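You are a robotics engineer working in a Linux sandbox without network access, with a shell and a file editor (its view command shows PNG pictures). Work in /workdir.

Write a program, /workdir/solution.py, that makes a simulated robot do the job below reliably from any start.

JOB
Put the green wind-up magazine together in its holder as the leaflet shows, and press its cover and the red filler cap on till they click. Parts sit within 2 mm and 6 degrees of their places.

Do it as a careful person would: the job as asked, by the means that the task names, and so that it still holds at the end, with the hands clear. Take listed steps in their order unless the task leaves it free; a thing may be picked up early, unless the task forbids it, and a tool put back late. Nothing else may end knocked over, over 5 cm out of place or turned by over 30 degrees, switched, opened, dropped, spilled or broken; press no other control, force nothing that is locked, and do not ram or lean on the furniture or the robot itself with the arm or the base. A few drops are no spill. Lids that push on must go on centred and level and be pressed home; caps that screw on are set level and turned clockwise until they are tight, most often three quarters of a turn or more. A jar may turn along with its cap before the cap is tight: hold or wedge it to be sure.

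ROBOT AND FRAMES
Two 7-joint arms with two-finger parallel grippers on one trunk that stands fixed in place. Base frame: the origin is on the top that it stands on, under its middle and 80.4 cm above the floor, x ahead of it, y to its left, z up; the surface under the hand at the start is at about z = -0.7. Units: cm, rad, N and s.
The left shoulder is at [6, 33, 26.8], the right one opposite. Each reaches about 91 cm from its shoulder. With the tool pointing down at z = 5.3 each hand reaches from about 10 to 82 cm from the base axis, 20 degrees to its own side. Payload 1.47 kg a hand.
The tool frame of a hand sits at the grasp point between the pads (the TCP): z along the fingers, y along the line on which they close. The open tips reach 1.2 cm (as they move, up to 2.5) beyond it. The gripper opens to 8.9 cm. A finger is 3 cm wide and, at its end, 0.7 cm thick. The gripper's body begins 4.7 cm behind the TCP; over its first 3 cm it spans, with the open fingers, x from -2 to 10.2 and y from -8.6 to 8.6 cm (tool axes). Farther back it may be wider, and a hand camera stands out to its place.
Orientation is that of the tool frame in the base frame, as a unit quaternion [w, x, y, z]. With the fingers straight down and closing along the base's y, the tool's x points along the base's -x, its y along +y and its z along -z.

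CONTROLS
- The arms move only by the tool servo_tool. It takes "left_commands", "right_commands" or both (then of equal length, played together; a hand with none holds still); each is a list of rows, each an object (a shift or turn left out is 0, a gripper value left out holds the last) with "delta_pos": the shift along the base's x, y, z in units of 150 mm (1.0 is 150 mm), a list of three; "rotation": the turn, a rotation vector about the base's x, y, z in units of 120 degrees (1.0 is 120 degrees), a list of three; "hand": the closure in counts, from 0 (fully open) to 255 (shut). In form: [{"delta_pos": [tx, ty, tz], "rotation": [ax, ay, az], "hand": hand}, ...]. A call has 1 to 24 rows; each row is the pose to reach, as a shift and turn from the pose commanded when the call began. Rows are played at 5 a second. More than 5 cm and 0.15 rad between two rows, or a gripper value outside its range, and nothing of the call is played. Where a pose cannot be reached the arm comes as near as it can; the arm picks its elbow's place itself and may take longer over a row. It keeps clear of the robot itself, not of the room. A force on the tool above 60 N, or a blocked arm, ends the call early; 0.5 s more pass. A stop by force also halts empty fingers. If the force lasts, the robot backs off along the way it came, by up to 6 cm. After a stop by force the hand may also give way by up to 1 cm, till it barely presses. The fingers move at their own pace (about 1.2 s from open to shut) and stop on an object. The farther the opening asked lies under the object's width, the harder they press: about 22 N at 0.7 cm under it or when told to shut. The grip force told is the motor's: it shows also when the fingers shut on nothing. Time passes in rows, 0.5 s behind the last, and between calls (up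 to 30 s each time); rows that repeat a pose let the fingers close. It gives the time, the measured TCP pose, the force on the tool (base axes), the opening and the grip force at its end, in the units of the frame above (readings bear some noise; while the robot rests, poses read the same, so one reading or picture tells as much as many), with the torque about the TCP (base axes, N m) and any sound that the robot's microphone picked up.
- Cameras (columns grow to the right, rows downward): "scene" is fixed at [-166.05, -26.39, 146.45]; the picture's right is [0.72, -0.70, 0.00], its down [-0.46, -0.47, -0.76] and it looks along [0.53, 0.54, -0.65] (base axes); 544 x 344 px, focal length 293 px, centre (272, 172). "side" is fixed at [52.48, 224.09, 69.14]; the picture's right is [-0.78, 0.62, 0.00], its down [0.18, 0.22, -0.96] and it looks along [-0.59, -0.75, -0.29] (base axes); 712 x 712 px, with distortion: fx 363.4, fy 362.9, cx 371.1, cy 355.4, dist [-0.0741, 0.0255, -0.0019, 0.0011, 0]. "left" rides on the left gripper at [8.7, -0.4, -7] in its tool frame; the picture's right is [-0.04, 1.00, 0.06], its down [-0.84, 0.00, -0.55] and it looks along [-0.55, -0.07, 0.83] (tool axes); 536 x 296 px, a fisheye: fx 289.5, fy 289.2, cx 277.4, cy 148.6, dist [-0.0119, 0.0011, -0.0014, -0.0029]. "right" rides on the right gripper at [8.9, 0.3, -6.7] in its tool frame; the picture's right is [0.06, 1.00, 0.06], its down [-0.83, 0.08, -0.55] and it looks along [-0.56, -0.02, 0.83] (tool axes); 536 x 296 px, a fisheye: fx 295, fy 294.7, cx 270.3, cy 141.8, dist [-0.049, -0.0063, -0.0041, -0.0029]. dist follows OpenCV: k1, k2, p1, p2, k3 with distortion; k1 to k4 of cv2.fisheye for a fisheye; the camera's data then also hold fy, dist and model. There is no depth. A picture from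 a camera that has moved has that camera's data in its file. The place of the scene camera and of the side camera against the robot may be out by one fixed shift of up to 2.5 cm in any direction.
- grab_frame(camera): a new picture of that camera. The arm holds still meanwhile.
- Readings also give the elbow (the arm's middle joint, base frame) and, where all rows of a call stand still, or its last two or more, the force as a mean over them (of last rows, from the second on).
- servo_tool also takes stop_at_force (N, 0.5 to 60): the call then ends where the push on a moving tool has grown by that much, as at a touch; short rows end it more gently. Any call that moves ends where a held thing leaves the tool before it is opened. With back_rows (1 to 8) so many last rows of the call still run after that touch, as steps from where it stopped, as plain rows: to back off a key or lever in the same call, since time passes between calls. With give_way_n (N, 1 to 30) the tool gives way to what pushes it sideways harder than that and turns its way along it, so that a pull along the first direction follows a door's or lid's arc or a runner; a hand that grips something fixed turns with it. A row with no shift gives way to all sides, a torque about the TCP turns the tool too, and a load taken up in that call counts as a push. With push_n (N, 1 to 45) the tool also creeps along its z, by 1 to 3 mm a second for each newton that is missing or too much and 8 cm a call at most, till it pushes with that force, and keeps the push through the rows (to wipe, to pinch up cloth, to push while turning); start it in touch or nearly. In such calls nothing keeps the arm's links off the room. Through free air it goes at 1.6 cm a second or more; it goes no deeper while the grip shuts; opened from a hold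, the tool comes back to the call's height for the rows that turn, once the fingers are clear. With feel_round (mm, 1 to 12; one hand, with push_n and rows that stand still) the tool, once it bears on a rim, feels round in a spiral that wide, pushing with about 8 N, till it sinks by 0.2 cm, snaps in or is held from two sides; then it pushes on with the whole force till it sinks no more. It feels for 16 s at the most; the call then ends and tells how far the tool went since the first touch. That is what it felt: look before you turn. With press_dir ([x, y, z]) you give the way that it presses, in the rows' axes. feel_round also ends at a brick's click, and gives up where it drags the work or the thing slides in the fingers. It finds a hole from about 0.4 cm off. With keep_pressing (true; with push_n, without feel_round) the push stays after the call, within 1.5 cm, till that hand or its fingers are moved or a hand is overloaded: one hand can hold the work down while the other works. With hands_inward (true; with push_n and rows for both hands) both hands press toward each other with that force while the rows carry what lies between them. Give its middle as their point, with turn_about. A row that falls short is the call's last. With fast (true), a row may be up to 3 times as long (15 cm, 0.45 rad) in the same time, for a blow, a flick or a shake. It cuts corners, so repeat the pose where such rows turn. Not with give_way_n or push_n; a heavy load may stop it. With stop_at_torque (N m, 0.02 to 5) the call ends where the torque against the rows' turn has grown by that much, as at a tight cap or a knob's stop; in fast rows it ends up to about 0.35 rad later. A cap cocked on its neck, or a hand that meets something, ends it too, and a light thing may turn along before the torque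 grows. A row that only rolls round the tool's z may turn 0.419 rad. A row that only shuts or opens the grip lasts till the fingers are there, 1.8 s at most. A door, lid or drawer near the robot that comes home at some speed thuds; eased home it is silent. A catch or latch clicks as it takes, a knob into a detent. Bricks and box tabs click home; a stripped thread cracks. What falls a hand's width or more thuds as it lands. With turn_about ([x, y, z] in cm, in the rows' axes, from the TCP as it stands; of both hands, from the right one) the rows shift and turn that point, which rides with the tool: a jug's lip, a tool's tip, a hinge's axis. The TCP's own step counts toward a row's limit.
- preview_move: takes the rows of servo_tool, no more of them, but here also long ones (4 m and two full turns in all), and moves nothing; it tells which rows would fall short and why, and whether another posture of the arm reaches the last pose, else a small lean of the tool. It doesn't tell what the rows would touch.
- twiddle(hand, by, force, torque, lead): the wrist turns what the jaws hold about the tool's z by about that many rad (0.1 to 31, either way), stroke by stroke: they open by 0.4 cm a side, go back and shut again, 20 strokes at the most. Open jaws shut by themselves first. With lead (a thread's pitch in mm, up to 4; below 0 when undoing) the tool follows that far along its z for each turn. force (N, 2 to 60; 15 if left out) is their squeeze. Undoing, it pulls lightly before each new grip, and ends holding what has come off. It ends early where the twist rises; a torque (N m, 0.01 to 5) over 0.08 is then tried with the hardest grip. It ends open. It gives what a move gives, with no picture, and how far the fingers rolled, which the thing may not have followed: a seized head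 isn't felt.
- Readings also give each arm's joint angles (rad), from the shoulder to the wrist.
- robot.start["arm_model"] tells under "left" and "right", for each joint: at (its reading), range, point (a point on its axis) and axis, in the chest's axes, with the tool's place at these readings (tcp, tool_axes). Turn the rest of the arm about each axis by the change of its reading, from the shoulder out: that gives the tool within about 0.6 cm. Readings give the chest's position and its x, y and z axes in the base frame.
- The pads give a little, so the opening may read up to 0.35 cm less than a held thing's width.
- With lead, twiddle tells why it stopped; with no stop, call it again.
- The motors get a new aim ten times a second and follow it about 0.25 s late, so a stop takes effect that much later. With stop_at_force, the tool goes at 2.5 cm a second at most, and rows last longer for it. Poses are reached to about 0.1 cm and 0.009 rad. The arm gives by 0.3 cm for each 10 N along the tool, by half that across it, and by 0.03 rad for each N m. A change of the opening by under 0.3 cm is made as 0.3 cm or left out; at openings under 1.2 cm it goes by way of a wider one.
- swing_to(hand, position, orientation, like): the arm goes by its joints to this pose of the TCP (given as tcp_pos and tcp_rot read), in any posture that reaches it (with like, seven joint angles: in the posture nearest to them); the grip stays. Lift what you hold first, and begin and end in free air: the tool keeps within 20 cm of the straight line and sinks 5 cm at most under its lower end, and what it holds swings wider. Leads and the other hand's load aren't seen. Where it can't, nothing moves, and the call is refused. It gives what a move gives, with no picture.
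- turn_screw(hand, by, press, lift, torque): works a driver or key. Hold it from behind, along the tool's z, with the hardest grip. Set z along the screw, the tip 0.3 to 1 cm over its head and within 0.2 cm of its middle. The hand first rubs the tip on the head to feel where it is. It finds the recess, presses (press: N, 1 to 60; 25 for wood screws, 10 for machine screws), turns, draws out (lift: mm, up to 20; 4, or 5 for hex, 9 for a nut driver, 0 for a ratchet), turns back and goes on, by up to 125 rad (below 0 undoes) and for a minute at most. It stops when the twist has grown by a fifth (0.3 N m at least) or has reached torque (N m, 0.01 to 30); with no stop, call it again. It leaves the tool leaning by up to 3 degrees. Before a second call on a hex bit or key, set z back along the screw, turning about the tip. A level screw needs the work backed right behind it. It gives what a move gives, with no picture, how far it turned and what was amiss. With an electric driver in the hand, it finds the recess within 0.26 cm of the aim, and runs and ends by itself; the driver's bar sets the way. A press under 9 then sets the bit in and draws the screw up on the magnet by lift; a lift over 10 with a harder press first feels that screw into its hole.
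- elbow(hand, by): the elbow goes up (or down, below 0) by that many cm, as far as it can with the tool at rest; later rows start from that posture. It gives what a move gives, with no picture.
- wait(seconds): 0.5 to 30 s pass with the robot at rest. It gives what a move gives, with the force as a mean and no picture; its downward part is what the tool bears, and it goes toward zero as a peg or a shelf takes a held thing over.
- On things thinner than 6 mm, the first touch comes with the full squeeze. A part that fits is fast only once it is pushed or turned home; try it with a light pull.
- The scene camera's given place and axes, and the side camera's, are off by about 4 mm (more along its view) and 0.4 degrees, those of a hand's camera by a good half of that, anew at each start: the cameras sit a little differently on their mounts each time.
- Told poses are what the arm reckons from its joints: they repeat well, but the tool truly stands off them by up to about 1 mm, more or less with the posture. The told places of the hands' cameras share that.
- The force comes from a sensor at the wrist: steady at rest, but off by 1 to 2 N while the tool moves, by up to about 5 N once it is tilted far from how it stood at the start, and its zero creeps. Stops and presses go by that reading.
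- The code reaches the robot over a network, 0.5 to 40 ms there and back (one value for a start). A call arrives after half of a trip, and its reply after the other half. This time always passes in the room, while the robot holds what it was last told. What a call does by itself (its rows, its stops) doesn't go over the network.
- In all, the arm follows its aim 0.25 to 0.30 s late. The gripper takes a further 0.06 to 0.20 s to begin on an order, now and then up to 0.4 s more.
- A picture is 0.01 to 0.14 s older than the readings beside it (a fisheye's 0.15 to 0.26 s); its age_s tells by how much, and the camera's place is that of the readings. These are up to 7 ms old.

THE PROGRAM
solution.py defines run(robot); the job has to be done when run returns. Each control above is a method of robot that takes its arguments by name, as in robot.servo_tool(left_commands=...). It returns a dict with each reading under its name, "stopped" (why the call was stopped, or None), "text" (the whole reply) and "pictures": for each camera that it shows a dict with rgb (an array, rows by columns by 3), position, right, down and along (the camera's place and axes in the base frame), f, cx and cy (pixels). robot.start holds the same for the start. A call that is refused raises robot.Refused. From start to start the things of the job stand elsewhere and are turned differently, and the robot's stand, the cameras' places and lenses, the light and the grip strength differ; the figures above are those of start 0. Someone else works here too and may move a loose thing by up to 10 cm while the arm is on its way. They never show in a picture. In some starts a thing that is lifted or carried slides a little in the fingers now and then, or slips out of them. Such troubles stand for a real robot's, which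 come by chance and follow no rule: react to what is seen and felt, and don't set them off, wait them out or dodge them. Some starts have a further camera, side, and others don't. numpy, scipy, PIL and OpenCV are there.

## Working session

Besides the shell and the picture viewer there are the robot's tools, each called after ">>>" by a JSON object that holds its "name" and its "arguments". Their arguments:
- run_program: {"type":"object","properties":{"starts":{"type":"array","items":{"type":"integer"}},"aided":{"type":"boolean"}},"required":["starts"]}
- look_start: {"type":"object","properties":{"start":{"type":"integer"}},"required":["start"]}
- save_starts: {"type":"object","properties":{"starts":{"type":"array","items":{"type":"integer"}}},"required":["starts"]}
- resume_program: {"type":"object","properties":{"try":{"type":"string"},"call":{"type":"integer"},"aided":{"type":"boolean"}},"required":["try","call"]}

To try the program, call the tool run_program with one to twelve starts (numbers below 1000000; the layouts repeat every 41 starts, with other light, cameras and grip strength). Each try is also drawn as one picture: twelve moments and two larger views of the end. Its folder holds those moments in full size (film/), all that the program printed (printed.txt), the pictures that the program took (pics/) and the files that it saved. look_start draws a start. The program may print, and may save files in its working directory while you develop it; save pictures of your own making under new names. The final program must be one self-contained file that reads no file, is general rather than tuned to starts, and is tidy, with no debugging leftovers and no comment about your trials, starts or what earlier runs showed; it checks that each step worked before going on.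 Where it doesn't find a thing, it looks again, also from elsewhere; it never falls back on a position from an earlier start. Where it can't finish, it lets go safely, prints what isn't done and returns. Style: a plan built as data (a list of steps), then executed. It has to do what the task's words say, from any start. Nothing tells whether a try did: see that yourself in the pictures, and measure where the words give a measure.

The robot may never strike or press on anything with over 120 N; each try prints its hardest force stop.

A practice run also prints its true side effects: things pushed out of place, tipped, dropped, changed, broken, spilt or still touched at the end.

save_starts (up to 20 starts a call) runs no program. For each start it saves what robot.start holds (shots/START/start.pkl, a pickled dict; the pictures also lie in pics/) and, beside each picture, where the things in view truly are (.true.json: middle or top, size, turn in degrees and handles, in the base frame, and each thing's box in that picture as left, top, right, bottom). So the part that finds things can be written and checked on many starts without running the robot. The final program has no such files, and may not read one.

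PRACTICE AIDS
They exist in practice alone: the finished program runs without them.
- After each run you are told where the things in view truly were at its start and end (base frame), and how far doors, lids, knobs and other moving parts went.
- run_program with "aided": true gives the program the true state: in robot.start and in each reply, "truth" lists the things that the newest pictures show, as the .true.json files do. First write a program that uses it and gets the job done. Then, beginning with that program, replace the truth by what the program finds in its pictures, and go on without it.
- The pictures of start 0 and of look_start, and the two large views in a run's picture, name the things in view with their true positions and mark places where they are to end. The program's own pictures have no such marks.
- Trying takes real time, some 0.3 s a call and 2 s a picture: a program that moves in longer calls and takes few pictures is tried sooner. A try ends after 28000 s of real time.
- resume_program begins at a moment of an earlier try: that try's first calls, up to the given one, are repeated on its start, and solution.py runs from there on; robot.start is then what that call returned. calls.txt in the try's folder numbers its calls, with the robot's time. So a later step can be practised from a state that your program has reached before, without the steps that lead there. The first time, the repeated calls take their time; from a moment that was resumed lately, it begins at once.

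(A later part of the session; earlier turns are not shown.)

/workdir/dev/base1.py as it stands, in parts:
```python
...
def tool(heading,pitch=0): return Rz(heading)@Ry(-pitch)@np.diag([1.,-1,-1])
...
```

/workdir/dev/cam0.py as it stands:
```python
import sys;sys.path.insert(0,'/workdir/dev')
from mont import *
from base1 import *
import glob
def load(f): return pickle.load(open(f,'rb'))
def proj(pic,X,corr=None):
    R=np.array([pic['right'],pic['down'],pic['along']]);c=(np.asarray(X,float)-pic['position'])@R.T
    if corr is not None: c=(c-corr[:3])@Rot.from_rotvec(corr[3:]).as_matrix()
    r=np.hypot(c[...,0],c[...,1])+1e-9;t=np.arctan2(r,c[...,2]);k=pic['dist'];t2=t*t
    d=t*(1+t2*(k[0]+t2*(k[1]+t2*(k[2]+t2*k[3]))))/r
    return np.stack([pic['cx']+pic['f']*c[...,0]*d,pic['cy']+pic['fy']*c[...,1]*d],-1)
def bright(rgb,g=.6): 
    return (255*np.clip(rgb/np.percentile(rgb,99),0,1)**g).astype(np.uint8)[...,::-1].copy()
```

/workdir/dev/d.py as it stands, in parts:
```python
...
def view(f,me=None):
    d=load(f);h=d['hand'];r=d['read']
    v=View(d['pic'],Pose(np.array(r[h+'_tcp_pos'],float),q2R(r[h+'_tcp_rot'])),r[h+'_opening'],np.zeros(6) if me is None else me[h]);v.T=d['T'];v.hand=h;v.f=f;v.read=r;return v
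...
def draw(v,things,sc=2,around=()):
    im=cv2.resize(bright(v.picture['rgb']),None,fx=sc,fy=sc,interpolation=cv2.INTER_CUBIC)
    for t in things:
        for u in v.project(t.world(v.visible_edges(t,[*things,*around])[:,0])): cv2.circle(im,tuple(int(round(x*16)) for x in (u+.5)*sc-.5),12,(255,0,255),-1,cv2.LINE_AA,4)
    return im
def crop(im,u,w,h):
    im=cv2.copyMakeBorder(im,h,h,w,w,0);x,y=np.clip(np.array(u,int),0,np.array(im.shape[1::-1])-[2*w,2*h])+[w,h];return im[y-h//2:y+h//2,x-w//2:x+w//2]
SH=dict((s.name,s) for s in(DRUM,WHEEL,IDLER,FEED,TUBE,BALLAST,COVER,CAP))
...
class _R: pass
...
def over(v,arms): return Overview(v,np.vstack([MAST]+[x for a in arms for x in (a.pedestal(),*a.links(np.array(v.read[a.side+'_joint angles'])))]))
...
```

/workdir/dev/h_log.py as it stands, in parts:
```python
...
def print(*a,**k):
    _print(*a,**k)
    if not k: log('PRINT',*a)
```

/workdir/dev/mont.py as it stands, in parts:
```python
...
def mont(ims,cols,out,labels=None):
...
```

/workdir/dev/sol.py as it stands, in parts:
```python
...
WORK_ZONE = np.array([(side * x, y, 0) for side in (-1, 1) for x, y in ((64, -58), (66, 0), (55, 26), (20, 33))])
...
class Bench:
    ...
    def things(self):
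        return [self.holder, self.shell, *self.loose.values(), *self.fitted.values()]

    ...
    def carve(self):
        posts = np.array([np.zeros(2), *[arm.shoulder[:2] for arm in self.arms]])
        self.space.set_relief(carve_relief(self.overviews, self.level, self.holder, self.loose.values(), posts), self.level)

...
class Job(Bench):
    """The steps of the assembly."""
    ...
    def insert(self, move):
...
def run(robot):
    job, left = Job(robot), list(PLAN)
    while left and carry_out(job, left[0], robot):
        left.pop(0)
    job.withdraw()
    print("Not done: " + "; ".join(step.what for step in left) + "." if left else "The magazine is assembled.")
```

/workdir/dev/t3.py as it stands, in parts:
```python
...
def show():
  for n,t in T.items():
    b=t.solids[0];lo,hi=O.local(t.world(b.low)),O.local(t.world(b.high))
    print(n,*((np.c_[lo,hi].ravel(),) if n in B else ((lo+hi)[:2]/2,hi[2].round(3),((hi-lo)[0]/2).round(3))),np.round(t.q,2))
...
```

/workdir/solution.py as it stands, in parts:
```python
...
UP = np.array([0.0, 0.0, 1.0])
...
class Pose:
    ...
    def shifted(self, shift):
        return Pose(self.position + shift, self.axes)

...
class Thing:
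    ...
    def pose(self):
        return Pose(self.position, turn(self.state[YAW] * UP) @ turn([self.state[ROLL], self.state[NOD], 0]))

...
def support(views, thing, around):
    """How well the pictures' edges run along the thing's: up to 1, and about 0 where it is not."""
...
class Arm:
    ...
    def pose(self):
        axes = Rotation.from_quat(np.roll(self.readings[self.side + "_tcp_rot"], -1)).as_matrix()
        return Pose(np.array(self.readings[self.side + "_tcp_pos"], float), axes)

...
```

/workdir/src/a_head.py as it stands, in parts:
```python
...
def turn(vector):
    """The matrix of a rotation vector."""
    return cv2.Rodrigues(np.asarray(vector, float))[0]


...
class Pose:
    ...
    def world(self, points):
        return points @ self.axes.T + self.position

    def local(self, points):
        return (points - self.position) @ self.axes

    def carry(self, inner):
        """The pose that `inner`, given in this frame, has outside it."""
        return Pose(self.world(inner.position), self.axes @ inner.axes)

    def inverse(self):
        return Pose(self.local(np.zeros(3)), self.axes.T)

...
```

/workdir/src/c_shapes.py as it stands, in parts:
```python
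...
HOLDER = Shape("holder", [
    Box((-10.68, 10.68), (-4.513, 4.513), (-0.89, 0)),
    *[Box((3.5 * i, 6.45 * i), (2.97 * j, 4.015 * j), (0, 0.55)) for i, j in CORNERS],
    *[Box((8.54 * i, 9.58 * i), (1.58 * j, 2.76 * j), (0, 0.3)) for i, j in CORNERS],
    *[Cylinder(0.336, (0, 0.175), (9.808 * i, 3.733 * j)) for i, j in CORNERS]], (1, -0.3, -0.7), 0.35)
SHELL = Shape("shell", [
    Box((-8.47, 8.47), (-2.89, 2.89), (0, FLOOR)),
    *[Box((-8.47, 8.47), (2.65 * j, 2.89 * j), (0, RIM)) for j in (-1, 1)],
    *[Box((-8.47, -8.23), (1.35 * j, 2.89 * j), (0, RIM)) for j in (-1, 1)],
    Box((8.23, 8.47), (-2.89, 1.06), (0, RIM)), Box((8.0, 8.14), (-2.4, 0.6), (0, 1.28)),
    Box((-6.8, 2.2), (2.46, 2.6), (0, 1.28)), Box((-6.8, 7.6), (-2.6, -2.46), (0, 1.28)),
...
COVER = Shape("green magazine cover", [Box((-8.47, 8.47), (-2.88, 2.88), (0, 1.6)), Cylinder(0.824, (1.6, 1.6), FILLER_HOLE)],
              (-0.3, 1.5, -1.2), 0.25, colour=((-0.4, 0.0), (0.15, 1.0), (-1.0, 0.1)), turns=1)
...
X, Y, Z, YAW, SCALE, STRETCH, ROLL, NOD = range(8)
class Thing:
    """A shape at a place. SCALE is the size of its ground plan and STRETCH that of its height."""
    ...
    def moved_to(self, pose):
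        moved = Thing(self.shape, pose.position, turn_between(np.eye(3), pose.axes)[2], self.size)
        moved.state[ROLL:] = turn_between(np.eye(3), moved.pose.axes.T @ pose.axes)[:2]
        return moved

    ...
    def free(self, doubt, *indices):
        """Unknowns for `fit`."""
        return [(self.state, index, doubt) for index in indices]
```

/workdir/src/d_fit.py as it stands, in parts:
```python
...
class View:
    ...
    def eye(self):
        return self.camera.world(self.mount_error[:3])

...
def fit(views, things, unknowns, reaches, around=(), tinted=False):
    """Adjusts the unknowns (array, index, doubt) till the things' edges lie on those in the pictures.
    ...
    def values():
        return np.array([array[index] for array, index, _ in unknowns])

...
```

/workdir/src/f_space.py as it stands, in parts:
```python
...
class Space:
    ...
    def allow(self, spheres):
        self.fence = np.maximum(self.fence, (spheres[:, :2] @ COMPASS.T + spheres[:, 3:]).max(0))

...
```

>>> {"name": "run_program", "arguments": {"starts": [1,5], "aided": true}}

```text
start 1: the program ran to its end; ended at 947 s after 587 calls; force stops 0; side effects: none; picture: runs/012_start1/film.png
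truly, at the start (base frame, cm): winding wheel middle [40.5, 28.9, 0.5], turned -22.0 degrees; spring drum middle [19.0, 33.0, 0.5], turned -9.0 degrees; idler gear middle [27.9, -3.9, 0.5], turned 95.0 degrees; feed gear middle [21.4, 27.3, 0.5], turned 16.0 degrees; orange feed tube middle [14.5, 13.5, 0.5], turned 98.0 degrees; ballast weight middle [8.5, 12.4, 0.5], turned -83.0 degrees; green magazine cover middle [41.6, 10.3, 0.4], turned -63.0 degrees; red filler cap middle [15.3, -17.4, 0.4], turned 80.0 degrees; magazine leaflet middle [60.8, 20.3, 12.7], turned -88.0 degrees; green magazine shell middle [26.5, 11.8, 1.5], turned -88.0 degrees; wooden roof middle [12.1, 54.1, 1.8], turned -1.0 degrees; pen pot middle [31.7, -26.1, 4.8], turned -22.0 degrees
truly, at the end (base frame, cm): orange feed tube middle [28.5, 5.9, 1.7], turned -88.0 degrees; ballast weight middle [25.8, 6.3, 1.7], turned -88.0 degrees; green magazine cover middle [26.5, 11.7, 2.3], turned -88.0 degrees; red filler cap middle [26.5, 6.6, 3.5], turned 67.0 degrees
Trying to seat the spring drum: there is no way to the spring drum.
Trying to seat the spring drum: there is no way to the spring drum.
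Trying to seat the spring drum: there is no way to the spring drum.
Trying to seat the spring drum: there is no way to the spring drum.
Trying to seat the spring drum: there is no way to the spring drum.
Trying to seat the spring drum: there is no way to the spring drum.
The magazine is assembled.

start 5: the program ran to its end; ended at 1027 s after 650 calls; force stops 0; side effects: none; picture: runs/012_start5/film.png
truly, at the start (base frame, cm): winding wheel middle [15.7, 14.2, 0.2], turned -59.0 degrees; spring drum middle [30.7, 36.4, 0.2], turned 67.0 degrees; idler gear middle [41.1, 17.6, 0.2], turned -144.0 degrees; feed gear middle [18.4, 1.7, 0.2], turned 179.0 degrees; orange feed tube middle [17.3, 7.9, 0.2], turned -34.0 degrees; ballast weight middle [43.7, 0.8, 0.2], turned -150.0 degrees; green magazine cover middle [37.3, -14.2, 0.1], turned 90.0 degrees; red filler cap middle [40.4, 25.1, 0.0], turned -22.0 degrees; pen pot middle [44.2, 37.1, 4.5], turned 38.0 degrees; green magazine shell middle [28.1, 9.3, 1.2], turned -94.0 degrees; magazine leaflet middle [65.0, 14.8, 13.4], turned -91.0 degrees; wooden roof middle [19.7, 52.0, 1.5], turned 5.0 degrees; yellow pellet bottle middle [40.4, -42.4, 6.6], turned -122.0 degrees; brass thumb nut middle [24.5, -39.8, 4.6], turned -94.0 degrees
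truly, at the end (base frame, cm): winding wheel middle [28.6, 16.7, 1.4], turned -78.0 degrees; spring drum middle [28.4, 13.0, 1.4], turned -6.0 degrees; idler gear middle [27.0, 10.2, 1.4], turned -132.0 degrees; orange feed tube middle [29.6, 3.0, 1.4], turned -93.0 degrees; ballast weight middle [26.9, 3.8, 1.4], turned -93.0 degrees; green magazine cover middle [28.3, 9.8, 2.6], turned -93.0 degrees; red filler cap middle [40.4, 25.1, 0.0], turned -22.0 degrees
Trying to seat the spring drum: the spring drum is not where it was seen.
Trying to seat the spring drum: the spring drum was not found.
Trying to lay the cover on: the green magazine cover did not go in.
Trying to lay the cover on: the green magazine cover does not sit in its place.
Trying to lay the cover on: the green magazine cover was not found.
Trying to lay the cover on: no hand has room to take the green magazine cover.
Trying to lay the cover on: the green magazine cover was not found.
Trying to lay the cover on: the green magazine cover was not found.
Trying to lay the cover on: the green magazine cover was not found.
Trying to lay the cover on: no hand has room to take the green magazine cover.
Trying to lay the cover on: no hand has room to take the green magazine cover.
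Trying to lay the cover on: the green magazine cover was not found.
Not done: lay the cover on; press the cover till it clicks; set the filler cap in; press the filler cap till it clicks.
```

```bash
cd /workdir && grep -v '^  #' runs/012_start1/log.txt | grep -v '^ inhand' | sed 's/ ([0-9.]*s)//; s/  */ /g' | awk 'NR<42 || NR>62' | cut -c1-170
```

```text
===== find the holder #0
route left [38. 43. 56.] room -2.1 n4
support find_holder holder 0.44 true 0.27,0.35,0.10 yaw 0
===== park the arms #7
===== survey the bench #12
calibrate 7 views 0.53 [26.526 11.847 0.855 -1.537 0.988 1. ] true -0.03,-0.05,-0.36 yaw 0 me [ 0.097 -0.148 -0.137 0.002 -0.002 0. ]
find_part green magazine cover [0.66 0.33 0.32] true -0.10,-0.00,-0.27 yaw 179
find_part orange feed tube [0.64 0.2 0.08] true -0.02,-0.10,-0.27 yaw -1
find_part red filler cap [ 0.72 -0.03 -0.03] true -0.11,-0.04,-0.27
find_part idler gear [0.6] true -0.09,-0.08,-0.27
find_part winding wheel [0.63 0.2 0.19] true -0.07,-0.13,-0.27
find_part feed gear [0.53 0.41 0.27] true -0.02,0.25,-0.27
find_part spring drum [0.56 0.33 0.2 ] true -0.02,-0.05,-0.27
find_part ballast weight [0.55 0.36 0.28] true -0.11,-0.04,-0.27 yaw -3
===== calibrate the cameras #44
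calibrate 7 views 0.51 [26.544 11.801 0.505 -1.537 0.988 0.933] true -0.04,-0.00,-0.01 yaw 0 me [ 0.383 -0.343 0.077 -0.002 -0.005 -0.003]
support calibrate shell 0.49 
support calibrate shell 0.35 
lower touch 0.04 xy [-0.007 -0.04 ]
calibrate 7 views 0.50 [26.547 11.803 0.541 -1.536 0.986 0.918] true -0.05,-0.00,-0.04 yaw -0 me [ 0.378 -0.332 0.095 -0.002 -0.005 -0.004]
calibrate 7 views 0.56 [26.5 11.812 0.551 -1.539 0.986 0.918] true -0.00,-0.01,-0.05 yaw 0 me [ 0.002 0.299 0.472 0. 0.008 -0.001]
lower touch -0.02 xy [0.028 0.057]
calibrate 7 views 0.56 [26.5 11.812 0.532 -1.539 0.986 0.918] true -0.00,-0.01,-0.03 yaw 0 me [ 0.001 0.289 0.487 -0. 0.008 -0.001]
===== seat the spring drum #115
find_part spring drum [0.28 0.08 0.06] true -0.01,-0.26,-0.01
best_move spring drum right seat=False room 0.8 pitch 0.68
route right [20. 32. 12.] room 0.8 n2
REFUSED swing_to it found no way there; nothing moved
PRINT Trying to seat the spring drum: there is no way to the spring drum.
find_part spring drum [0.35 0.17 0.08] true -0.05,-0.25,-0.01
best_move spring drum right seat=False room 0.9 pitch 0.68
route right [20. 33. 12.] room 0.9 n2
REFUSED swing_to it found no way there; nothing moved
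PRINT Trying to seat the spring drum: there is no way to the spring drum.
find_part spring drum [0.33 0.09 0.09] true 0.13,-0.35,-0.01
best_move spring drum right seat=False room 0.7 pitch 0.68
route right [19. 32. 12.] room -0.9 n4
REFUSED swing_to it found no way there; nothing moved
PRINT Trying to seat the spring drum: there is no way to the spring drum.
find_part spring drum [0.39 0.18 0.09] true 0.14,-0.33,-0.01
best_move spring drum right seat=False room 0.7 pitch 0.68
find_part spring drum [0.7 0.17 0.04] true 0.11,-0.12,-0.05
best_move spring drum left seat=False room 2.8 pitch 0.48
support pick spring drum 0.76 true -0.12,-0.02,-0.05
support pick spring drum 0.62 true -0.09,-0.03,-0.04
lower pick 0.02 xy [ 0.048 -0.007]
measure_grip [0.017 0.01 0.028] w -0.01
lower put_down -0.01 xy [ 0.036 -0.004]
find_part spring drum [0.64] true 0.06,-0.07,-0.05
best_move spring drum left seat=True room 3.4 pitch 0.00
support pick spring drum 0.48 true -0.08,-0.02,-0.05
support pick spring drum 0.46 true -0.08,-0.03,-0.05
lower pick -0.02 xy [-0.1 -0.002]
measure_grip [ 0.076 -0.003 -0.014] w -0.09
route left [26. 19. 7.] room 1.2 n1
sight_holder [ 0.008 -0.034 -0.002 -0.001]
sight_holder [-0.01 0.064 -0.002 -0.001]
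lower insert 1.72 xy [-0.057 0.006]
lower touch 0.10 xy [-0.02 -0.034]
sight_holder [-0.028 -0.075 -0. -0.003]
support check_seated spring drum 0.62 true -0.07,0.02,-0.11
RESULT true 0.06,-0.13,0.00
===== seat the winding wheel #243
find_part winding wheel [0.47] true -0.04,-0.06,-0.05
best_move winding wheel left seat=False room 2.7 pitch 0.48
route left [40. 28. 12.] room 0.8 n1
support pick winding wheel 0.72 true -0.06,-0.01,-0.05
support pick winding wheel 0.65 true -0.07,-0.00,-0.04
lower pick 0.05 xy [-0.039 0.011]
measure_grip [-0.024 0.003 0.042] w -0.04
lower put_down -0.03 xy [0.038 0.035]
find_part winding wheel [0.47] true -0.23,-0.06,-0.05
best_move winding wheel right seat=True room 1.4 pitch 0.00
route right [40. 26. 12.] room 0.3 n4
support pick winding wheel 0.70 true -0.05,-0.07,-0.01
support pick winding wheel 0.65 true -0.05,-0.03,-0.01
lower pick -0.02 xy [ 0.008 -0.004]
measure_grip [ 0.009 -0. -0.007] w -0.08
sight_holder [-0.076 -0.001 0.001 -0.002]
sight_holder [ 0.027 -0.045 0.002 -0.003]
lower insert 0.07 xy [0.011 0.027]
lower touch 0.11 xy [-0.046 0. ]
sight_holder [0.028 0.062 0.003 0.003]
support check_seated winding wheel 0.43 true 0.06,-0.04,-0.07
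RESULT true -0.02,0.03,0.04
===== seat the idler gear #307
find_part idler gear [0.59] true -0.05,-0.07,-0.02
best_move idler gear right seat=True room 3.3 pitch 0.00
support pick idler gear 0.74 true 0.01,0.01,-0.01
support pick idler gear 0.61 true -0.01,0.01,0.01
lower pick -0.02 xy [0.009 0.061]
measure_grip [-0.069 0.002 -0.014] w -0.04
sight_holder [-0.024 -0.028 -0.002 -0.002]
sight_holder [-0.002 0.036 -0.003 -0.002]
lower insert 0.12 xy [ 0.015 -0.035]
lower touch 0.12 xy [-0.017 0.042]
sight_holder [ 0.03 0.004 -0.005 0.005]
support check_seated idler gear 0.57 true 0.00,-0.07,-0.09
RESULT true 0.14,0.07,0.04
===== seat the feed gear #344
find_part feed gear [0.54 0.09 0.05] true -0.05,-0.04,-0.01
best_move feed gear right seat=False room 3.2 pitch 0.25
route right [21. 27. 12.] room 1.9 n2
support pick feed gear 0.59 true -0.05,-0.00,-0.01
support pick feed gear 0.46 true -0.04,0.01,-0.02
lower pick -0.03 xy [ 0.018 -0.004]
measure_grip [-0.005 -0.002 -0.024] w -0.05
route right [36. 26. 7.] room 1.9 n1
lower put_down 0.02 xy [0.071 0.07 ]
find_part feed gear [0.54] true 0.06,-0.18,-0.01
best_move feed gear right seat=True room 3.3 pitch 0.00
support pick feed gear 0.59 true -0.01,-0.02,-0.01
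support pick feed gear 0.44 true 0.01,-0.01,-0.01
lower pick -0.03 xy [-0.063 -0.005]
measure_grip [ 0.013 -0.006 -0.017] w -0.05
sight_holder [ 0.026 -0.03 0.002 -0.002]
sight_holder [ 0.033 0.026 0.003 -0.002]
lower insert 0.07 xy [-0.028 0.052]
lower touch 0.11 xy [ 0.014 -0.007]
sight_holder [-0.029 0.019 0.001 -0.001]
support check_seated feed gear 0.54 true 0.03,-0.05,-0.09
RESULT true -0.01,0.00,0.03
===== seat the orange feed tube #404
find_part orange feed tube [0.66] true -0.08,0.09,-0.02 yaw -1
support merit orange feed tube 0.82 true 0.01,-0.04,-0.02 yaw -0
support merit orange feed tube 0.67 true 0.02,-0.03,-0.03 yaw -0
support merit orange feed tube 0.75 true 0.01,-0.01,-0.02 yaw 180
support merit orange feed tube 0.55 true 0.02,0.01,-0.03 yaw 180
best_move orange feed tube right seat=True room 3.1 pitch 0.00
support pick orange feed tube 0.76 true -0.00,-0.06,-0.02 yaw -1
support pick orange feed tube 0.74 true -0.00,-0.04,-0.03 yaw -0
lower pick -0.01 xy [-0.022 0.028]
measure_grip [ 0.037 0.001 -0.003] w -0.02
sight_holder [ 0.046 0.009 -0.002 -0.002]
sight_holder [-0.009 -0.019 -0.001 0.002]
lower insert 0.15 xy [0.023 0.028]
lower touch 0.10 xy [ 0.017 -0.034]
sight_holder [ 0.008 0.017 -0.001 -0.002]
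support check_seated orange feed tube 0.79 true 0.04,-0.03,-0.06 yaw 0
RESULT true -0.00,0.06,0.04 yaw 0
===== seat the ballast weight #443
find_part ballast weight [0.51 0.13 0.11] true -0.05,-0.06,-0.01 yaw -3
best_move ballast weight right seat=True room 2.6 pitch 0.00
support pick ballast weight 0.57 true -0.07,0.02,-0.02 yaw 0
support pick ballast weight 0.65 true -0.07,0.02,-0.01 yaw 0
lower pick -0.01 xy [0.027 0.007]
measure_grip [-0.009 -0. 0.011] w -0.03
sight_holder [-0.013 -0.006 -0.006 0. ]
sight_holder [ 0.02 -0.02 -0.006 -0.001]
lower insert 0.13 xy [0.024 0.039]
lower touch 0.15 xy [-0.007 -0.07 ]
sight_holder [-0.031 0.003 -0.005 0. ]
support check_seated ballast weight 0.64 true -0.05,0.05,-0.10 yaw 1
RESULT true -0.04,-0.04,0.05 yaw 0
===== lay the cover on #480
find_part green magazine cover [0.45 0.36 0.07] true -0.21,-0.03,0.00 yaw 179
support merit green magazine cover 0.57 true -0.02,-0.08,0.01 yaw -180
support merit green magazine cover 0.80 true 0.02,-0.06,0.04 yaw -180
support merit green magazine cover 0.65 true -0.02,-0.07,0.01 yaw 0
support merit green magazine cover 0.86 true 0.02,-0.06,0.04 yaw 0
best_move green magazine cover right seat=True room 0.5 pitch 0.00
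route right [42. 10. 11.] room 0.4 n1
support pick green magazine cover 0.74 true 0.04,-0.05,0.00 yaw 0
support pick green magazine cover 0.76 true 0.05,-0.03,0.01 yaw 0
lower pick 0.04 xy [-0.024 0.037]
measure_grip [ 0.049 -0.017 0.035] w 0.04
sight_holder [ 0.017 0.008 -0. 0.004]
lower insert 0.01 xy [-0.008 0.017]
lower touch 0.06 xy [0.013 0.03 ]
sight_holder [-0.008 -0.021 0. -0.002]
support check_seated green magazine cover 0.71 true -0.01,-0.02,-0.00 yaw 0
RESULT true 0.02,-0.02,0.19 yaw -0
===== press the cover till it clicks #516
lower touch 0.04 xy [0.003 0.06 ]
lower touch 0.09 xy [-0.007 -0.01 ]
RESULT true 0.02,-0.02,-0.01 yaw -0
===== set the filler cap in #525
find_part red filler cap [0.66] true -0.01,-0.03,-0.01
best_move red filler cap left seat=True room 2.5 pitch 0.00
support pick red filler cap 0.63 true -0.08,0.08,-0.05
support pick red filler cap 0.61 true -0.08,0.09,-0.02
lower pick 0.07 xy [0.007 0.034]
measure_grip [ 0.031 -0.001 0.075] w 0.07
sight_holder [-0.027 0.031 -0.002 -0.001]
sight_holder [-0.004 -0.086 -0.002 0. ]
lower insert 0.09 xy [0.045 0.029]
lower touch 0.05 xy [-0.056 -0.029]
sight_holder [ 0.013 0.021 -0. -0.001]
support check_seated red filler cap 0.56 true -0.09,0.01,0.01
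RESULT true -0.07,-0.00,0.22
===== press the filler cap till it clicks #569
lower touch 0.07 xy [0.054 0.021]
lower touch 0.10 xy [-0.036 -0.029]
RESULT true 0.03,-0.01,0.02
PRINT The magazine is assembled.
END calls 581 t 946.9 cpu 105
```

```bash
cd /workdir && sed -n '/===== lay the cover/,/does not sit/p' runs/012_start5/log.txt | dev/lg | grep -v swing | cut -c1-330
```

```text
===== lay the cover on #401
 #405 pic 077_cover
find_part green magazine cover [0.54] true 0.09,0.11,0.08 yaw 1 (0.2s)
 #409 pic 078_cover
support merit green magazine cover 0.67 true 0.01,-0.11,0.11 yaw -1 (0.0s)
support merit green magazine cover 0.86 true -0.06,-0.07,0.12 yaw -0 (0.0s)
support merit green magazine cover 0.60 true 0.02,-0.11,0.11 yaw 179 (0.0s)
support merit green magazine cover 0.80 true -0.06,-0.07,0.12 yaw 180 (0.0s)
best_move green magazine cover right seat=True room 2.9 pitch 0.00 (0.0s)
 #411 t623.8 servo r [37.36, -14.19, 10.65] F [0.4, -0.1, -0.2] w 7.41 0.1 
 #413 pic 079_cover
support pick green magazine cover 0.79 true -0.02,-0.07,0.09 yaw -0 (0.0s)
 #414 t626.2 servo r [37.3, -14.18, 4.64] F [0.2, 0.2, -0.2] w 7.41 0.0 
 #416 pic 080_cover
support pick green magazine cover 0.66 true -0.02,-0.06,0.12 yaw -0 (0.0s)
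 #417 t628.3 servo r [37.3, -14.16, 3.57] F [0.4, -0.1, 0.0] w 7.41 0.0 
 #418 t631.8 servo r [37.3, -14.15, 1.61] F [0.3, 0.0, -0.1] w 7.41 0.1  
lower pick -0.00 xy [-0.017 -0.006] (0.0s)
 #419 t633.6 servo r [37.31, -14.14, 1.63] F [0.3, 0.0, -0.1] w 6.0 23.9 
 #421 pic 081_cover
measure_grip [ 0.013 -0.007 0.016] w 0.03 (0.0s)
 #422 t636.4 servo r [37.29, -14.17, 5.83] F [0.2, 0.2, -0.4] w 6.0 23.3 
 #426 pic 082_cover
 inhand true 0.11,-0.01,0.38 yaw 0
sight_holder [-0.024 0.006 -0.002 0.001] (0.1s)
 #427 t645.8 servo r [28.08, 9.37, 5.88] F [0.2, 0.3, -0.6] w 5.97 23.9 
 #428 t649.1 servo r [28.11, 9.44, 4.26] F [0.3, 0.1, 1.2] w 5.97 23.5  {'stopped': "stopped in row 14 FORCE, 'stopped in row 14 (right hand)': "the force on the tool changed by as much as was asked; the commanded pose now lies on the row's line, as far along as the tool got"}
 #429 t650.4 servo r [28.09, 9.43, 4.21] F [0.4, 0.3, 0.6] w 5.97 23.5  {'stopped': "stopped in row 4 FORCE, 'stopped in row 4 (right hand)': "the force on the tool changed by as much as was asked; the commanded pose now lies on the row's line, as far along as the tool got"}
lower insert 0.47 xy [0.008 0.034] (0.0s)
 #430 t661.1 servo r [27.97, 9.43, 4.16] F [0.5, 0.1, 1.0] w 5.97 23.4 {'push_n': 10, 'feel_round': 3} {'stopped': 'stopped in row 4 (right hand): it sank and bears again, or is held from two sides', 'the right tool went since the first touch': [-0.17, -0.04, 0.01], 'stopped in row 4 (right hand)': 'it sank and bears again, or i
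PRINT Trying to lay the cover on: the green magazine cover did not go in.
 #431 t662.6 servo r [27.92, 9.41, 5.8] F [0.1, 0.2, -0.5] w 5.97 22.7 
 #434 t672.7 servo r [37.32, -14.2, 2.5] F [0.3, 0.2, 0.1] w 5.97 24.0  {'stopped': "stopped in row 19 FORCE, 'stopped in row 19 (right hand)': "the force on the tool changed by as much as was asked; the commanded pose now lies on the row's line, as far along as the tool got"}
 #435 t673.8 servo r [37.32, -14.21, 2.42] F [0.2, 0.1, 0.1] w 5.97 23.9  {'stopped': "stopped in row 3 FORCE, 'stopped in row 3 (right hand)': "the force on the tool changed by as much as was asked; the commanded pose now lies on the row's line, as far along as the tool got"}
lower put_down 0.79 xy [ 0.02 -0.06] (0.0s)
 #436 t675.1 servo r [37.31, -14.22, 2.42] F [0.5, 0.0, -0.2] w 6.54 0.1 
 #437 t676.7 servo r [37.3, -14.18, 5.9] F [0.4, 0.4, 0.0] w 6.54 0.1 
 #438 t678.0 servo r [37.29, -14.19, 10.24] F [0.3, 0.2, -0.1] w 6.54 0.0 
 #441 t683.3 servo r [41.48, -15.14, 19.3] F [0.8, 0.3, -0.1] w 8.89 0.0 
 #443 pic 083_cover
find_part green magazine cover [0.6] true -0.20,-0.01,0.07 yaw 1 (0.2s)
 #447 pic 084_cover
support merit green magazine cover 0.75 true -0.04,-0.01,0.07 yaw -1 (0.0s)
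support merit green magazine cover 0.84 true -0.06,-0.04,0.13 yaw -1 (0.0s)
support merit green magazine cover 0.67 true -0.04,-0.02,0.07 yaw 179 (0.0s)
support merit green magazine cover 0.78 true -0.06,-0.04,0.13 yaw 179 (0.0s)
best_move green magazine cover right seat=True room 2.8 pitch 0.00 (0.0s)
 #449 t696.3 servo r [37.37, -14.18, 10.68] F [0.5, 0.5, 0.0] w 7.41 0.0 
 #451 pic 085_cover
support pick green magazine cover 0.76 true -0.02,-0.04,0.09 yaw -1 (0.0s)
 #452 t698.8 servo r [37.26, -14.2, 4.6] F [0.1, 0.3, 0.0] w 7.41 0.1 
 #454 pic 086_cover
support pick green magazine cover 0.63 true -0.01,-0.05,0.09 yaw -1 (0.0s)
 #455 t700.9 servo r [37.32, -14.15, 3.66] F [0.6, 0.1, -0.1] w 7.41 0.0 
 #456 t704.4 servo r [37.28, -14.17, 1.68] F [0.3, 0.3, -0.1] w 7.41 0.0  
 #457 t705.4 servo r [37.28, -14.17, 1.68] F [0.6, 0.2, 0.1] w 7.41 0.0  
lower pick 0.04 xy [-0.035 -0.023] (0.0s)
 #458 t706.9 servo r [37.28, -14.17, 1.69] F [0.5, 0.7, -0.3] w 5.97 23.0 
 #460 pic 087_cover
measure_grip [ 0.022 -0.021 0.051] w 0.00 (0.0s)
 #461 t709.7 servo r [37.3, -14.2, 5.88] F [0.7, 0.2, -0.1] w 5.97 24.1 
 #465 pic 088_cover
 inhand true -0.00,-0.01,-0.03 yaw -0
sight_holder [-0.016 0.008 -0.001 0.003] (0.1s)
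 #466 t719.1 servo r [28.06, 9.34, 5.84] F [0.2, 0.2, -0.5] w 5.97 23.8 
 #467 t721.7 servo r [28.07, 9.4, 4.7] F [0.5, 0.3, 0.7] w 5.97 23.3  {'stopped': "stopped in row 10 FORCE, 'stopped in row 10 (right hand)': "the force on the tool changed by as much as was asked; the commanded pose now lies on the row's line, as far along as the tool got"}
 #468 t723.0 servo r [28.03, 9.37, 4.62] F [0.5, 0.1, 0.5] w 5.97 23.2  {'stopped': "stopped in row 4 FORCE, 'stopped in row 4 (right hand)': "the force on the tool changed by as much as was asked; the commanded pose now lies on the row's line, as far along as the tool got"}
lower insert 0.84 xy [-0.055 -0.043] (0.0s)
 #469 t740.1 servo r [28.24, 10.0, 4.03] F [-1.6, -0.6, 6.9] w 5.97 23.2 {'push_n': 10, 'feel_round': 3} {'the right tool went since the first touch': [0.12, 0.56, -0.46]}
 #470 t741.9 servo r [28.24, 9.98, 4.05] F [0.4, 0.4, 0.0] w 6.5 0.0 
 #471 t743.0 servo r [28.34, 9.72, 5.56] F [0.6, 0.3, -0.2] w 6.5 0.1 
 #472 t744.0 servo r [28.17, 9.23, 5.57] F [0.4, 0.2, -0.3] w 6.5 0.0 
 #473 t746.9 servo r [28.16, 9.33, 5.87] F [-0.5, 0.9, 5.0] w 0.0 18.0 
 #474 t747.9 servo r [28.13, 9.26, 5.87] F [0.4, 0.5, 1.6] w 0.0 18.0  {'stopped': "stopped in row 2 FORCE, 'stopped in row 2 (right hand)': "the force on the tool changed by as much as was asked; the commanded pose now lies on the row's line, as far along as the tool got"}
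 #475 t749.0 servo r [28.18, 9.25, 5.88] F [0.3, 0.7, 1.0] w 0.0 17.9  {'stopped': "stopped in row 3 FORCE, 'stopped in row 3 (right hand)': "the force on the tool changed by as much as was asked; the commanded pose now lies on the row's line, as far along as the tool got"}
lower touch 0.58 xy [ 0.079 -0.137] (0.0s)
 #476 t749.9 servo r [28.12, 9.15, 9.21] F [0.4, 0.3, -0.8] w 0.0 19.5 {'stopped': 'stopped in row 3 (right hand): the held thing left the tool', 'stopped in row 3 (right hand)': 'the held thing left the tool; the commanded pose is now the measured one'}
 #477 t752.3 servo r [28.12, 9.16, 9.21] F [0.1, 0.1, -0.2] w 8.89 0.0 
 #479 pic 089_cover
sight_holder [ 0.009 -0.025 0.001 -0.002] (0.1s)
PRINT Trying to lay the cover on: the green magazine cover does not sit in its place.
```

```bash
cd /workdir && cat >> dev/d.py <<'P'
def lv(f):
    """view from a full run, with the program's beliefs"""
    d=load(f);v=view(f,d['me']);S=dict(SH,holder=HOLDER,shell=SHELL);v.things={}
    for n,st in d['things'].items(): t=Thing(S[n],st[:3]);t.state=st.copy();v.things[n]=t
    if 'shell' in v.things: v.things['shell'].state=v.things['holder'].state
    v.held=None
    if d['grip']: n,p,a=d['grip'];v.held=v.things[n]=v.things[n].moved_to(v.tool.carry(Pose(p,a).inverse()))
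    return v
def pic(run,n): return lv(glob.glob(f'/workdir/runs/{run}/{n:03d}_*.pkl')[0])
P
cat > dev/show.py <<'P'
"""show.py run n n n ... (negative: without overlay)"""
from d import *
ims=[];L=[]
for a in sys.argv[1:]:
    if 'start' in a: run=a;continue
    v=pic(run,abs(int(a)));ims.append(draw(v,list(v.things.values()) if int(a)>0 else [],1));L.append(v.f[14:-4])
mont(ims,2 if len(ims)<5 else 3,'/workdir/dev/c.png',L)
P
python dev/show.py 012_start5 -81 -82 -88 -89; grep -h inhand runs/012_start5/log.txt runs/012_start1/log.txt | tr '\n' ';' | sed 's/ inhand true//g'; python - <<'P'
import sys;sys.path.insert(0,'dev')
from d import *
for n in(81,82,88,89): print(pic('012_start5',n).T[COVER.name])
P
grep -n -B3 -A3 "feel_round" runs/012_start1/log.txt | dev/lg | cut -c1-300; grep -E "lower insert|lower touch" runs/012_start5/log.txt | cut -c7-19 | tr '\n' ';'
```

```text
 0.02,-0.05,0.03; 0.06,-0.01,-0.03; 0.03,-0.02,-0.02; -0.00,-0.07,-0.07; -0.09,0.05,0.02; -0.10,0.10,0.04; 0.09,0.03,-0.01; 0.05,0.05,0.01; 0.05,0.01,-0.07 yaw 0; 0.12,0.01,0.00 yaw 1; 0.04,0.12,-0.03 yaw 0; 0.03,0.06,-0.03 yaw 0; 0.11,-0.01,0.38 yaw 0; -0.00,-0.01,-0.03 yaw -0; -0.03,0.02,0.13; -0.09,0.07,0.07; -0.04,-0.02,0.06; 0.02,0.00,0.01; 0.02,-0.05,0.03; 0.03,0.04,0.03; 0.03,0.05,0.04; 0.03,0.08,0.02; -0.01,-0.02,0.05 yaw 0; 0.01,0.07,0.09 yaw 0; -0.10,-0.01,0.06 yaw 0; -0.08,0.01,0.05 yaw 0; -0.01,0.02,0.00 yaw -0; -0.07,-0.00,0.09; -0.15,0.02,0.12;{'name': 'green magazine cover', 'centre': [37.3, -14.2, 0.1], 'size': [17.5, 6.0, 1.6], 'yaw': 90.0, 'tilt': 0, 'foot_top_z': [-0.7, 0.9]}
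{'name': 'green magazine cover', 'centre': [20.7, 11.7, 3.9], 'size': [17.5, 6.0, 1.6], 'yaw': -93.0, 'tilt': 0, 'foot_top_z': [3.0, 4.7]}
{'name': 'green magazine cover', 'centre': [20.8, 11.8, 4.2], 'size': [17.5, 6.0, 1.6], 'yaw': -94.0, 'tilt': 0, 'foot_top_z': [3.4, 5.1]}
{'name': 'green magazine cover', 'centre': [28.3, 9.8, 2.6], 'size': [17.5, 6.0, 1.6], 'yaw': -93.0, 'tilt': 4, 'foot_top_z': [1.2, 4.0]}
271- #232 t385.6 servo l [26.37, 15.33, 5.99] F [0.5, -0.3, 0.5] w 3.16 25.6  {'stopped': "stopped in row 10 FORCE, 'stopped in row 10 (left hand)': "the force on the tool changed by as much as was asked; the commanded pose now lies on the row's line, as far along as the tool got"}
272- #233 t386.5 servo l [26.37, 15.33, 5.99] F [0.4, -0.2, 0.7] w 3.16 25.7  {'stopped': "stopped in row 2 FORCE, 'stopped in row 2 (left hand)': "the force on the tool changed by as much as was asked; the commanded pose now lies on the row's line, as far along as the tool got"}
273-lower insert 1.72 xy [-0.057 0.006] (0.0s)
274: #234 t392.6 servo l [26.33, 15.14, 4.3] F [0.3, -0.1, 0.7] w 3.12 25.7 {'push_n': 10, 'feel_round': 3} {'stopped': 'stopped in row 4 (left hand): it sank and bears again, or is held from two sides', 'the left tool went since the first touch': [-0.07, -0.13, -0.05], 'stopped in row 4 (left hand)
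275- #235 t394.0 servo l [26.33, 15.14, 4.29] F [0.4, -0.1, 0.1] w 3.76 0.0 
276- #236 t395.3 servo l [26.35, 15.12, 7.22] F [0.2, -0.2, 0.1] w 3.76 0.1 
277- #237 t396.3 servo l [26.43, 15.24, 7.2] F [0.4, -0.1, 0.2] w 3.76 0.0 
touch -0.00 x;touch 0.02 xy;insert 0.13 x;touch 0.09 xy;insert 0.08 x;touch 0.08 xy;insert 0.11 x;touch 0.11 xy;insert 0.11 x;touch 0.09 xy;insert 0.08 x;touch 0.13 xy;insert 0.12 x;touch 0.13 xy;insert 0.47 x;insert 0.84 x;touch 0.58 xy;
```

View /workdir/dev/c.png

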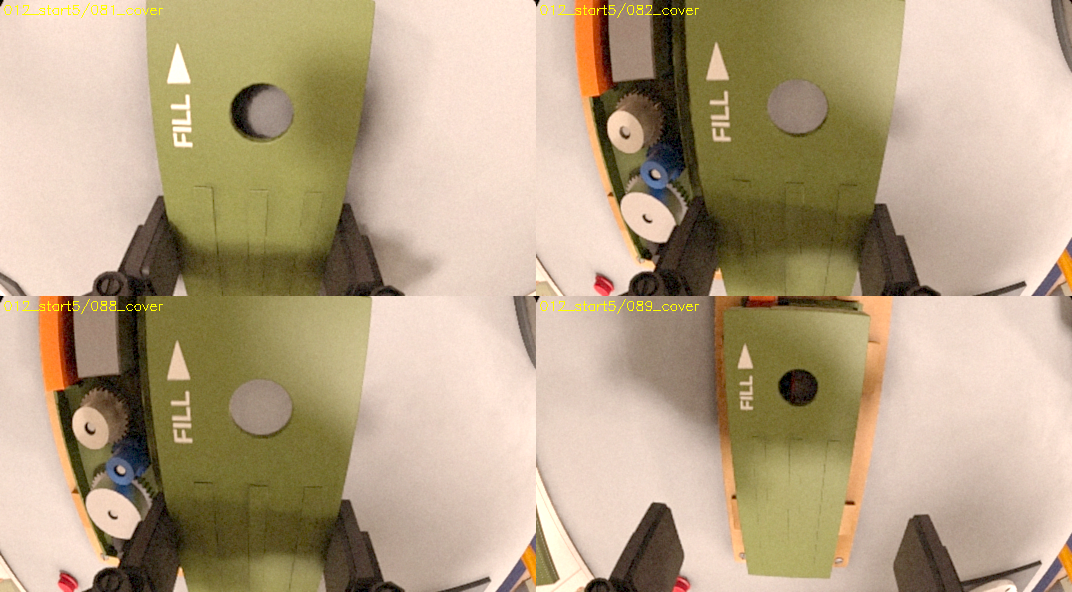

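```bash
cd /workdir; ls -l --time-style=full-iso solution.py runs/012_start1/{001*,log.txt} runs/012_start5/{001*,log.txt} | awk '{print $7,$9}'; grep -h heard runs/012*/log.txt | grep -o "#[0-9]* \|'heard': '[^']*'" | tr '\n' ' '; cat > /tmp/p.py <<'P'
import sys;sys.path.insert(0,'dev')
from d import *
for run in('012_start1','012_start5'):
  for f in sorted(glob.glob(f'runs/{run}/*.pkl')):
    v=lv(f)
    if not v.held: continue
    D=np.arange(-.3,1.01,.05);S=np.array([support([v],v.held.moved_to(v.held.pose.shifted(-d*UP)),[]) for d in D])
    print(f[5:],'best %.2f'%D[S.argmax()],(S[::2]*100).astype(int))
P
python /tmp/p.py
```

```text
14:12:40.876901979 runs/012_start1/001_first.pkl
14:24:43.244376889 runs/012_start1/log.txt
14:12:38.954642775 runs/012_start5/001_first.pkl
14:26:48.308530999 runs/012_start5/log.txt
14:08:42.536584025 solution.py
#521  'heard': 'snap' #574  'heard': 'snap' 012_start1/040_drum.pkl best -0.00 [-2  0 21 39 31  5 -6 -6 -3  0 -1 -2 -2  0]
012_start1/041_drum.pkl best -0.05 [ 0 11 34 39 15 -1 -2  1  5  4  3  2  3  7]
012_start1/051_wheel.pkl best -0.05 [ 0  6 15 17 15  5  8  7  6  6  4  2  4  6]
012_start1/052_wheel.pkl best -0.05 [ 0  0 12 17 11  0 -3  0  2  1  0 -1 -2 -1]
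012_start1/058_idler.pkl best -0.00 [-2 -8  6 33 25  7 -2 -1  5  6  8  4  2  5]
012_start1/059_idler.pkl best 0.10 [-2 -7 -1 10 18 11  0 -2  2  4  4  3  0  1]
012_start1/069_feed.pkl best -0.00 [-10   0  33  44  17  -4  -8  -6   0   6   6  -1  -5   0]
012_start1/070_feed.pkl best -0.05 [ -8  11  38  36   1  -9 -10  -6  -1   0   2  -3  -5   0]
012_start1/077_tube.pkl best 0.05 [35 42 48 74 76 56 40 35 32 30 24 24 23 17]
012_start1/078_tube.pkl best 0.05 [45 49 61 83 83 59 43 37 38 37 38 39 39 34]
012_start1/084_weight.pkl best 0.05 [-1  2 37 82 70 16  1  4  5  6  7  7  8  6]
012_start1/085_weight.pkl best 0.05 [-3 -1 12 64 55  1 -2 -2  2 12 16 14  9  7]
012_start1/092_cover.pkl best -0.05 [ 5 28 64 67 49 33 12  3  3  2  0 -1  0  1]
012_start1/098_cap.pkl best -0.00 [11 11 21 43 26 21 19  9 10 10  7  7  8  3]
012_start1/099_cap.pkl best -0.00 [14 10 29 45 27 23 16  6  6  5  2  5 12 14]
012_start5/038_drum.pkl best 0.05 [ 0  0 11 36 35  8 -2 -2 -2  0  1  0  0  0]
012_start5/039_drum.pkl best -0.00 [-1  5 24 39 22  0 -5 -5 -5 -1 -1 -2 -1  0]
012_start5/045_wheel.pkl best -0.00 [ 7  8 15 17 12  7 11  8  4  4  6  7  8  7]
012_start5/046_wheel.pkl best -0.05 [ 0  1 16 14  3 -2 -1  0  1  0 -1 -2 -3 -2]
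012_start5/052_idler.pkl best -0.00 [-2  3 19 24 16  1  1  5  8  6  3  0  0  2]
012_start5/053_idler.pkl best -0.00 [-5 -2 10 15  4 -1 -1  0  3  2  1  0  0  0]
012_start5/059_feed.pkl best -0.05 [-8 14 49 46 10 -5 -2  1 -1  0  1  0 -3 -4]
012_start5/060_feed.pkl best -0.05 [-5  9 39 39  7 -6 -4 -3 -4  0  2  4 -1 -6]
012_start5/067_tube.pkl best 0.05 [48 50 53 65 66 51 47 44 44 42 34 30 32 33]
012_start5/068_tube.pkl best 0.05 [54 57 61 71 69 55 52 48 50 45 35 33 36 36]
012_start5/074_weight.pkl best 0.05 [-3  2 30 64 72 41  4  2  1  4  5  3  4  4]
012_start5/075_weight.pkl best 0.05 [-2  1 21 47 56 15 -1  2  8 11  9  3  2  2]
012_start5/082_cover.pkl best 0.55 [ 3  0  3 19 31 32 23 32 43 40 26 10  2  1]
012_start5/088_cover.pkl best -0.00 [12 32 58 71 55 21  9  5  2  1  0  0  0  0]
```

```bash
cd /workdir
cat >> dev/d.py <<'P'
def job_at(run,n):
    P=[pic(run,k) for k in range(1,n+1)];v=P[-1];r=_R();r.start=load('/workdir/shots/%d/start.pkl'%(int(run.split('start')[-1])%41));j=Job(r)
    j.arms[0].readings.update(v.read);me=load(v.f)['me']
    for a in j.arms:
        a.aim=a.pose;a.mount_error[:]=me[a.side];a.parking=np.array(([p for p in P if p.hand!=a.side] or [p for p in(pic(run,k) for k in range(n,n+15)) if p.hand!=a.side] or P)[-1].read[a.side+'_joint angles'])
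        if a.side==v.hand: j.working=a
    j.holder,j.shell=v.things['holder'],v.things['shell'];j.loose={t.shape:t for k,t in v.things.items() if k in SH}
    zone=WORK_ZONE*np.sign(j.holder.pose.axes[0,1]);j.space.allow(np.c_[j.holder.pose.world(zone),np.zeros(len(zone))])
    for p in P: p.mount_error=me[p.hand]
    j.overviews=[over(p,j.arms) for p in P if p.eye[2]>24 and 'cal' not in p.f];j.carve();return j
def relief_im(j,T):
    im=cv2.resize(cv2.applyColorMap((j.space.heights*8).astype(np.uint8),cv2.COLORMAP_TURBO)[::-1,::-1],None,fx=4,fy=4,interpolation=0)
    P=lambda x,y:(int((119.5-y)*4),int((99.5-x)*4))
    for n,t in T.items():
        if 'centre' not in t: continue
        Q=turn(np.radians(t['yaw'])*UP)[:2,:2];cv2.polylines(im,[np.array([P(*(t['centre'][:2]+Q@(np.array(k)*t['size'][:2])/2)) for k in((1,1),(1,-1),(-1,-1),(-1,1))])],True,(255,255,255))
    return crop(im,P(*j.holder.state[:2]),536,340)
P
cat > /tmp/p.py <<'P'
import sys;sys.path.insert(0,'dev')
from d import *
j=job_at('012_start1',22);T=pic('012_start1',22).T
ims=[relief_im(j,T)];o=j.overviews[-1];b=bright(o.view.picture['rgb'],.8);b[o.bare>0]//=np.uint8([1,2,2]);b[o.robot>0]//=np.uint8([2,2,1]);ims.append(b)
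j=job_at('012_start1',88);ims.append(relief_im(j,T));o=j.overviews[-1];b=bright(o.view.picture['rgb'],.8);b[o.bare>0]//=np.uint8([1,2,2]);b[o.robot>0]//=np.uint8([2,2,1]);ims.append(b)
mont(ims,2,'dev/c.png')
np.set_printoptions(precision=3)
for run in('012_start1','012_start5'):
  for f in sorted(glob.glob(f'runs/{run}/*.pkl'))[8:]:
    v=lv(f);h=v.things['holder']
    if v.held or v.opening<8 or np.linalg.norm(v.eye-h.position)>23 or v.eye[2]>19 or 'cal' in f: continue
    a=h.moved_to(h.pose);b=Thing(SHELL,h.position);b.state=h.state.copy();P=[t for k,t in v.things.items() if k in SH]
    fit([v],[a,b],a.free(.2,X,Y)+a.free(.02,YAW)+b.free(.2,X,Y)+b.free(.02,YAW),(4,3,2,1.5),P)
    print(f[5:],'holder',h.local(a.position)[:2],'shell',h.local(b.position)[:2],'%.3f %.3f'%(a.state[3]-h.state[3],b.state[3]-h.state[3]))
P
python /tmp/p.py
```

```text
012_start1/042_drum.pkl holder [0.068 0.016] shell [ 0.09  -0.041] 0.001 -0.002
012_start1/053_wheel.pkl holder [-0.072  0.035] shell [-0.06   0.026] 0.007 0.002
012_start1/060_idler.pkl holder [-0.009  0.036] shell [0.064 0.049] 0.005 0.002
012_start1/071_feed.pkl holder [ 0.003 -0.066] shell [-0.028 -0.027] 0.005 -0.002
012_start1/079_tube.pkl holder [-0.026 -0.014] shell [0.034 0.015] -0.001 -0.000
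012_start1/086_weight.pkl holder [ 0.006 -0.033] shell [-0.043 -0.027] 0.001 -0.000
012_start1/093_cover.pkl holder [ 0.024 -0.009] shell [0. 0.] -0.002 0.000
012_start1/100_cap.pkl holder [-0.019  0.015] shell [ 0.09  -0.048] -0.001 -0.003
012_start5/040_drum.pkl holder [-0.036 -0.021] shell [-0.034  0.03 ] 0.010 0.008
012_start5/047_wheel.pkl holder [ 0.011 -0.036] shell [-0.039 -0.   ] 0.001 -0.000
012_start5/054_idler.pkl holder [-0.005 -0.003] shell [0.033 0.036] -0.000 -0.002
012_start5/061_feed.pkl holder [-0.02  -0.041] shell [-0.045 -0.015] 0.005 -0.002
012_start5/069_tube.pkl holder [ 0.007 -0.029] shell [-0.048  0.024] 0.002 -0.002
012_start5/076_weight.pkl holder [ 0.004 -0.007] shell [-0.005  0.019] -0.000 -0.001
012_start5/089_cover.pkl holder [0.037 0.01 ] shell [-0.057  0.025] -0.002 -0.001
```

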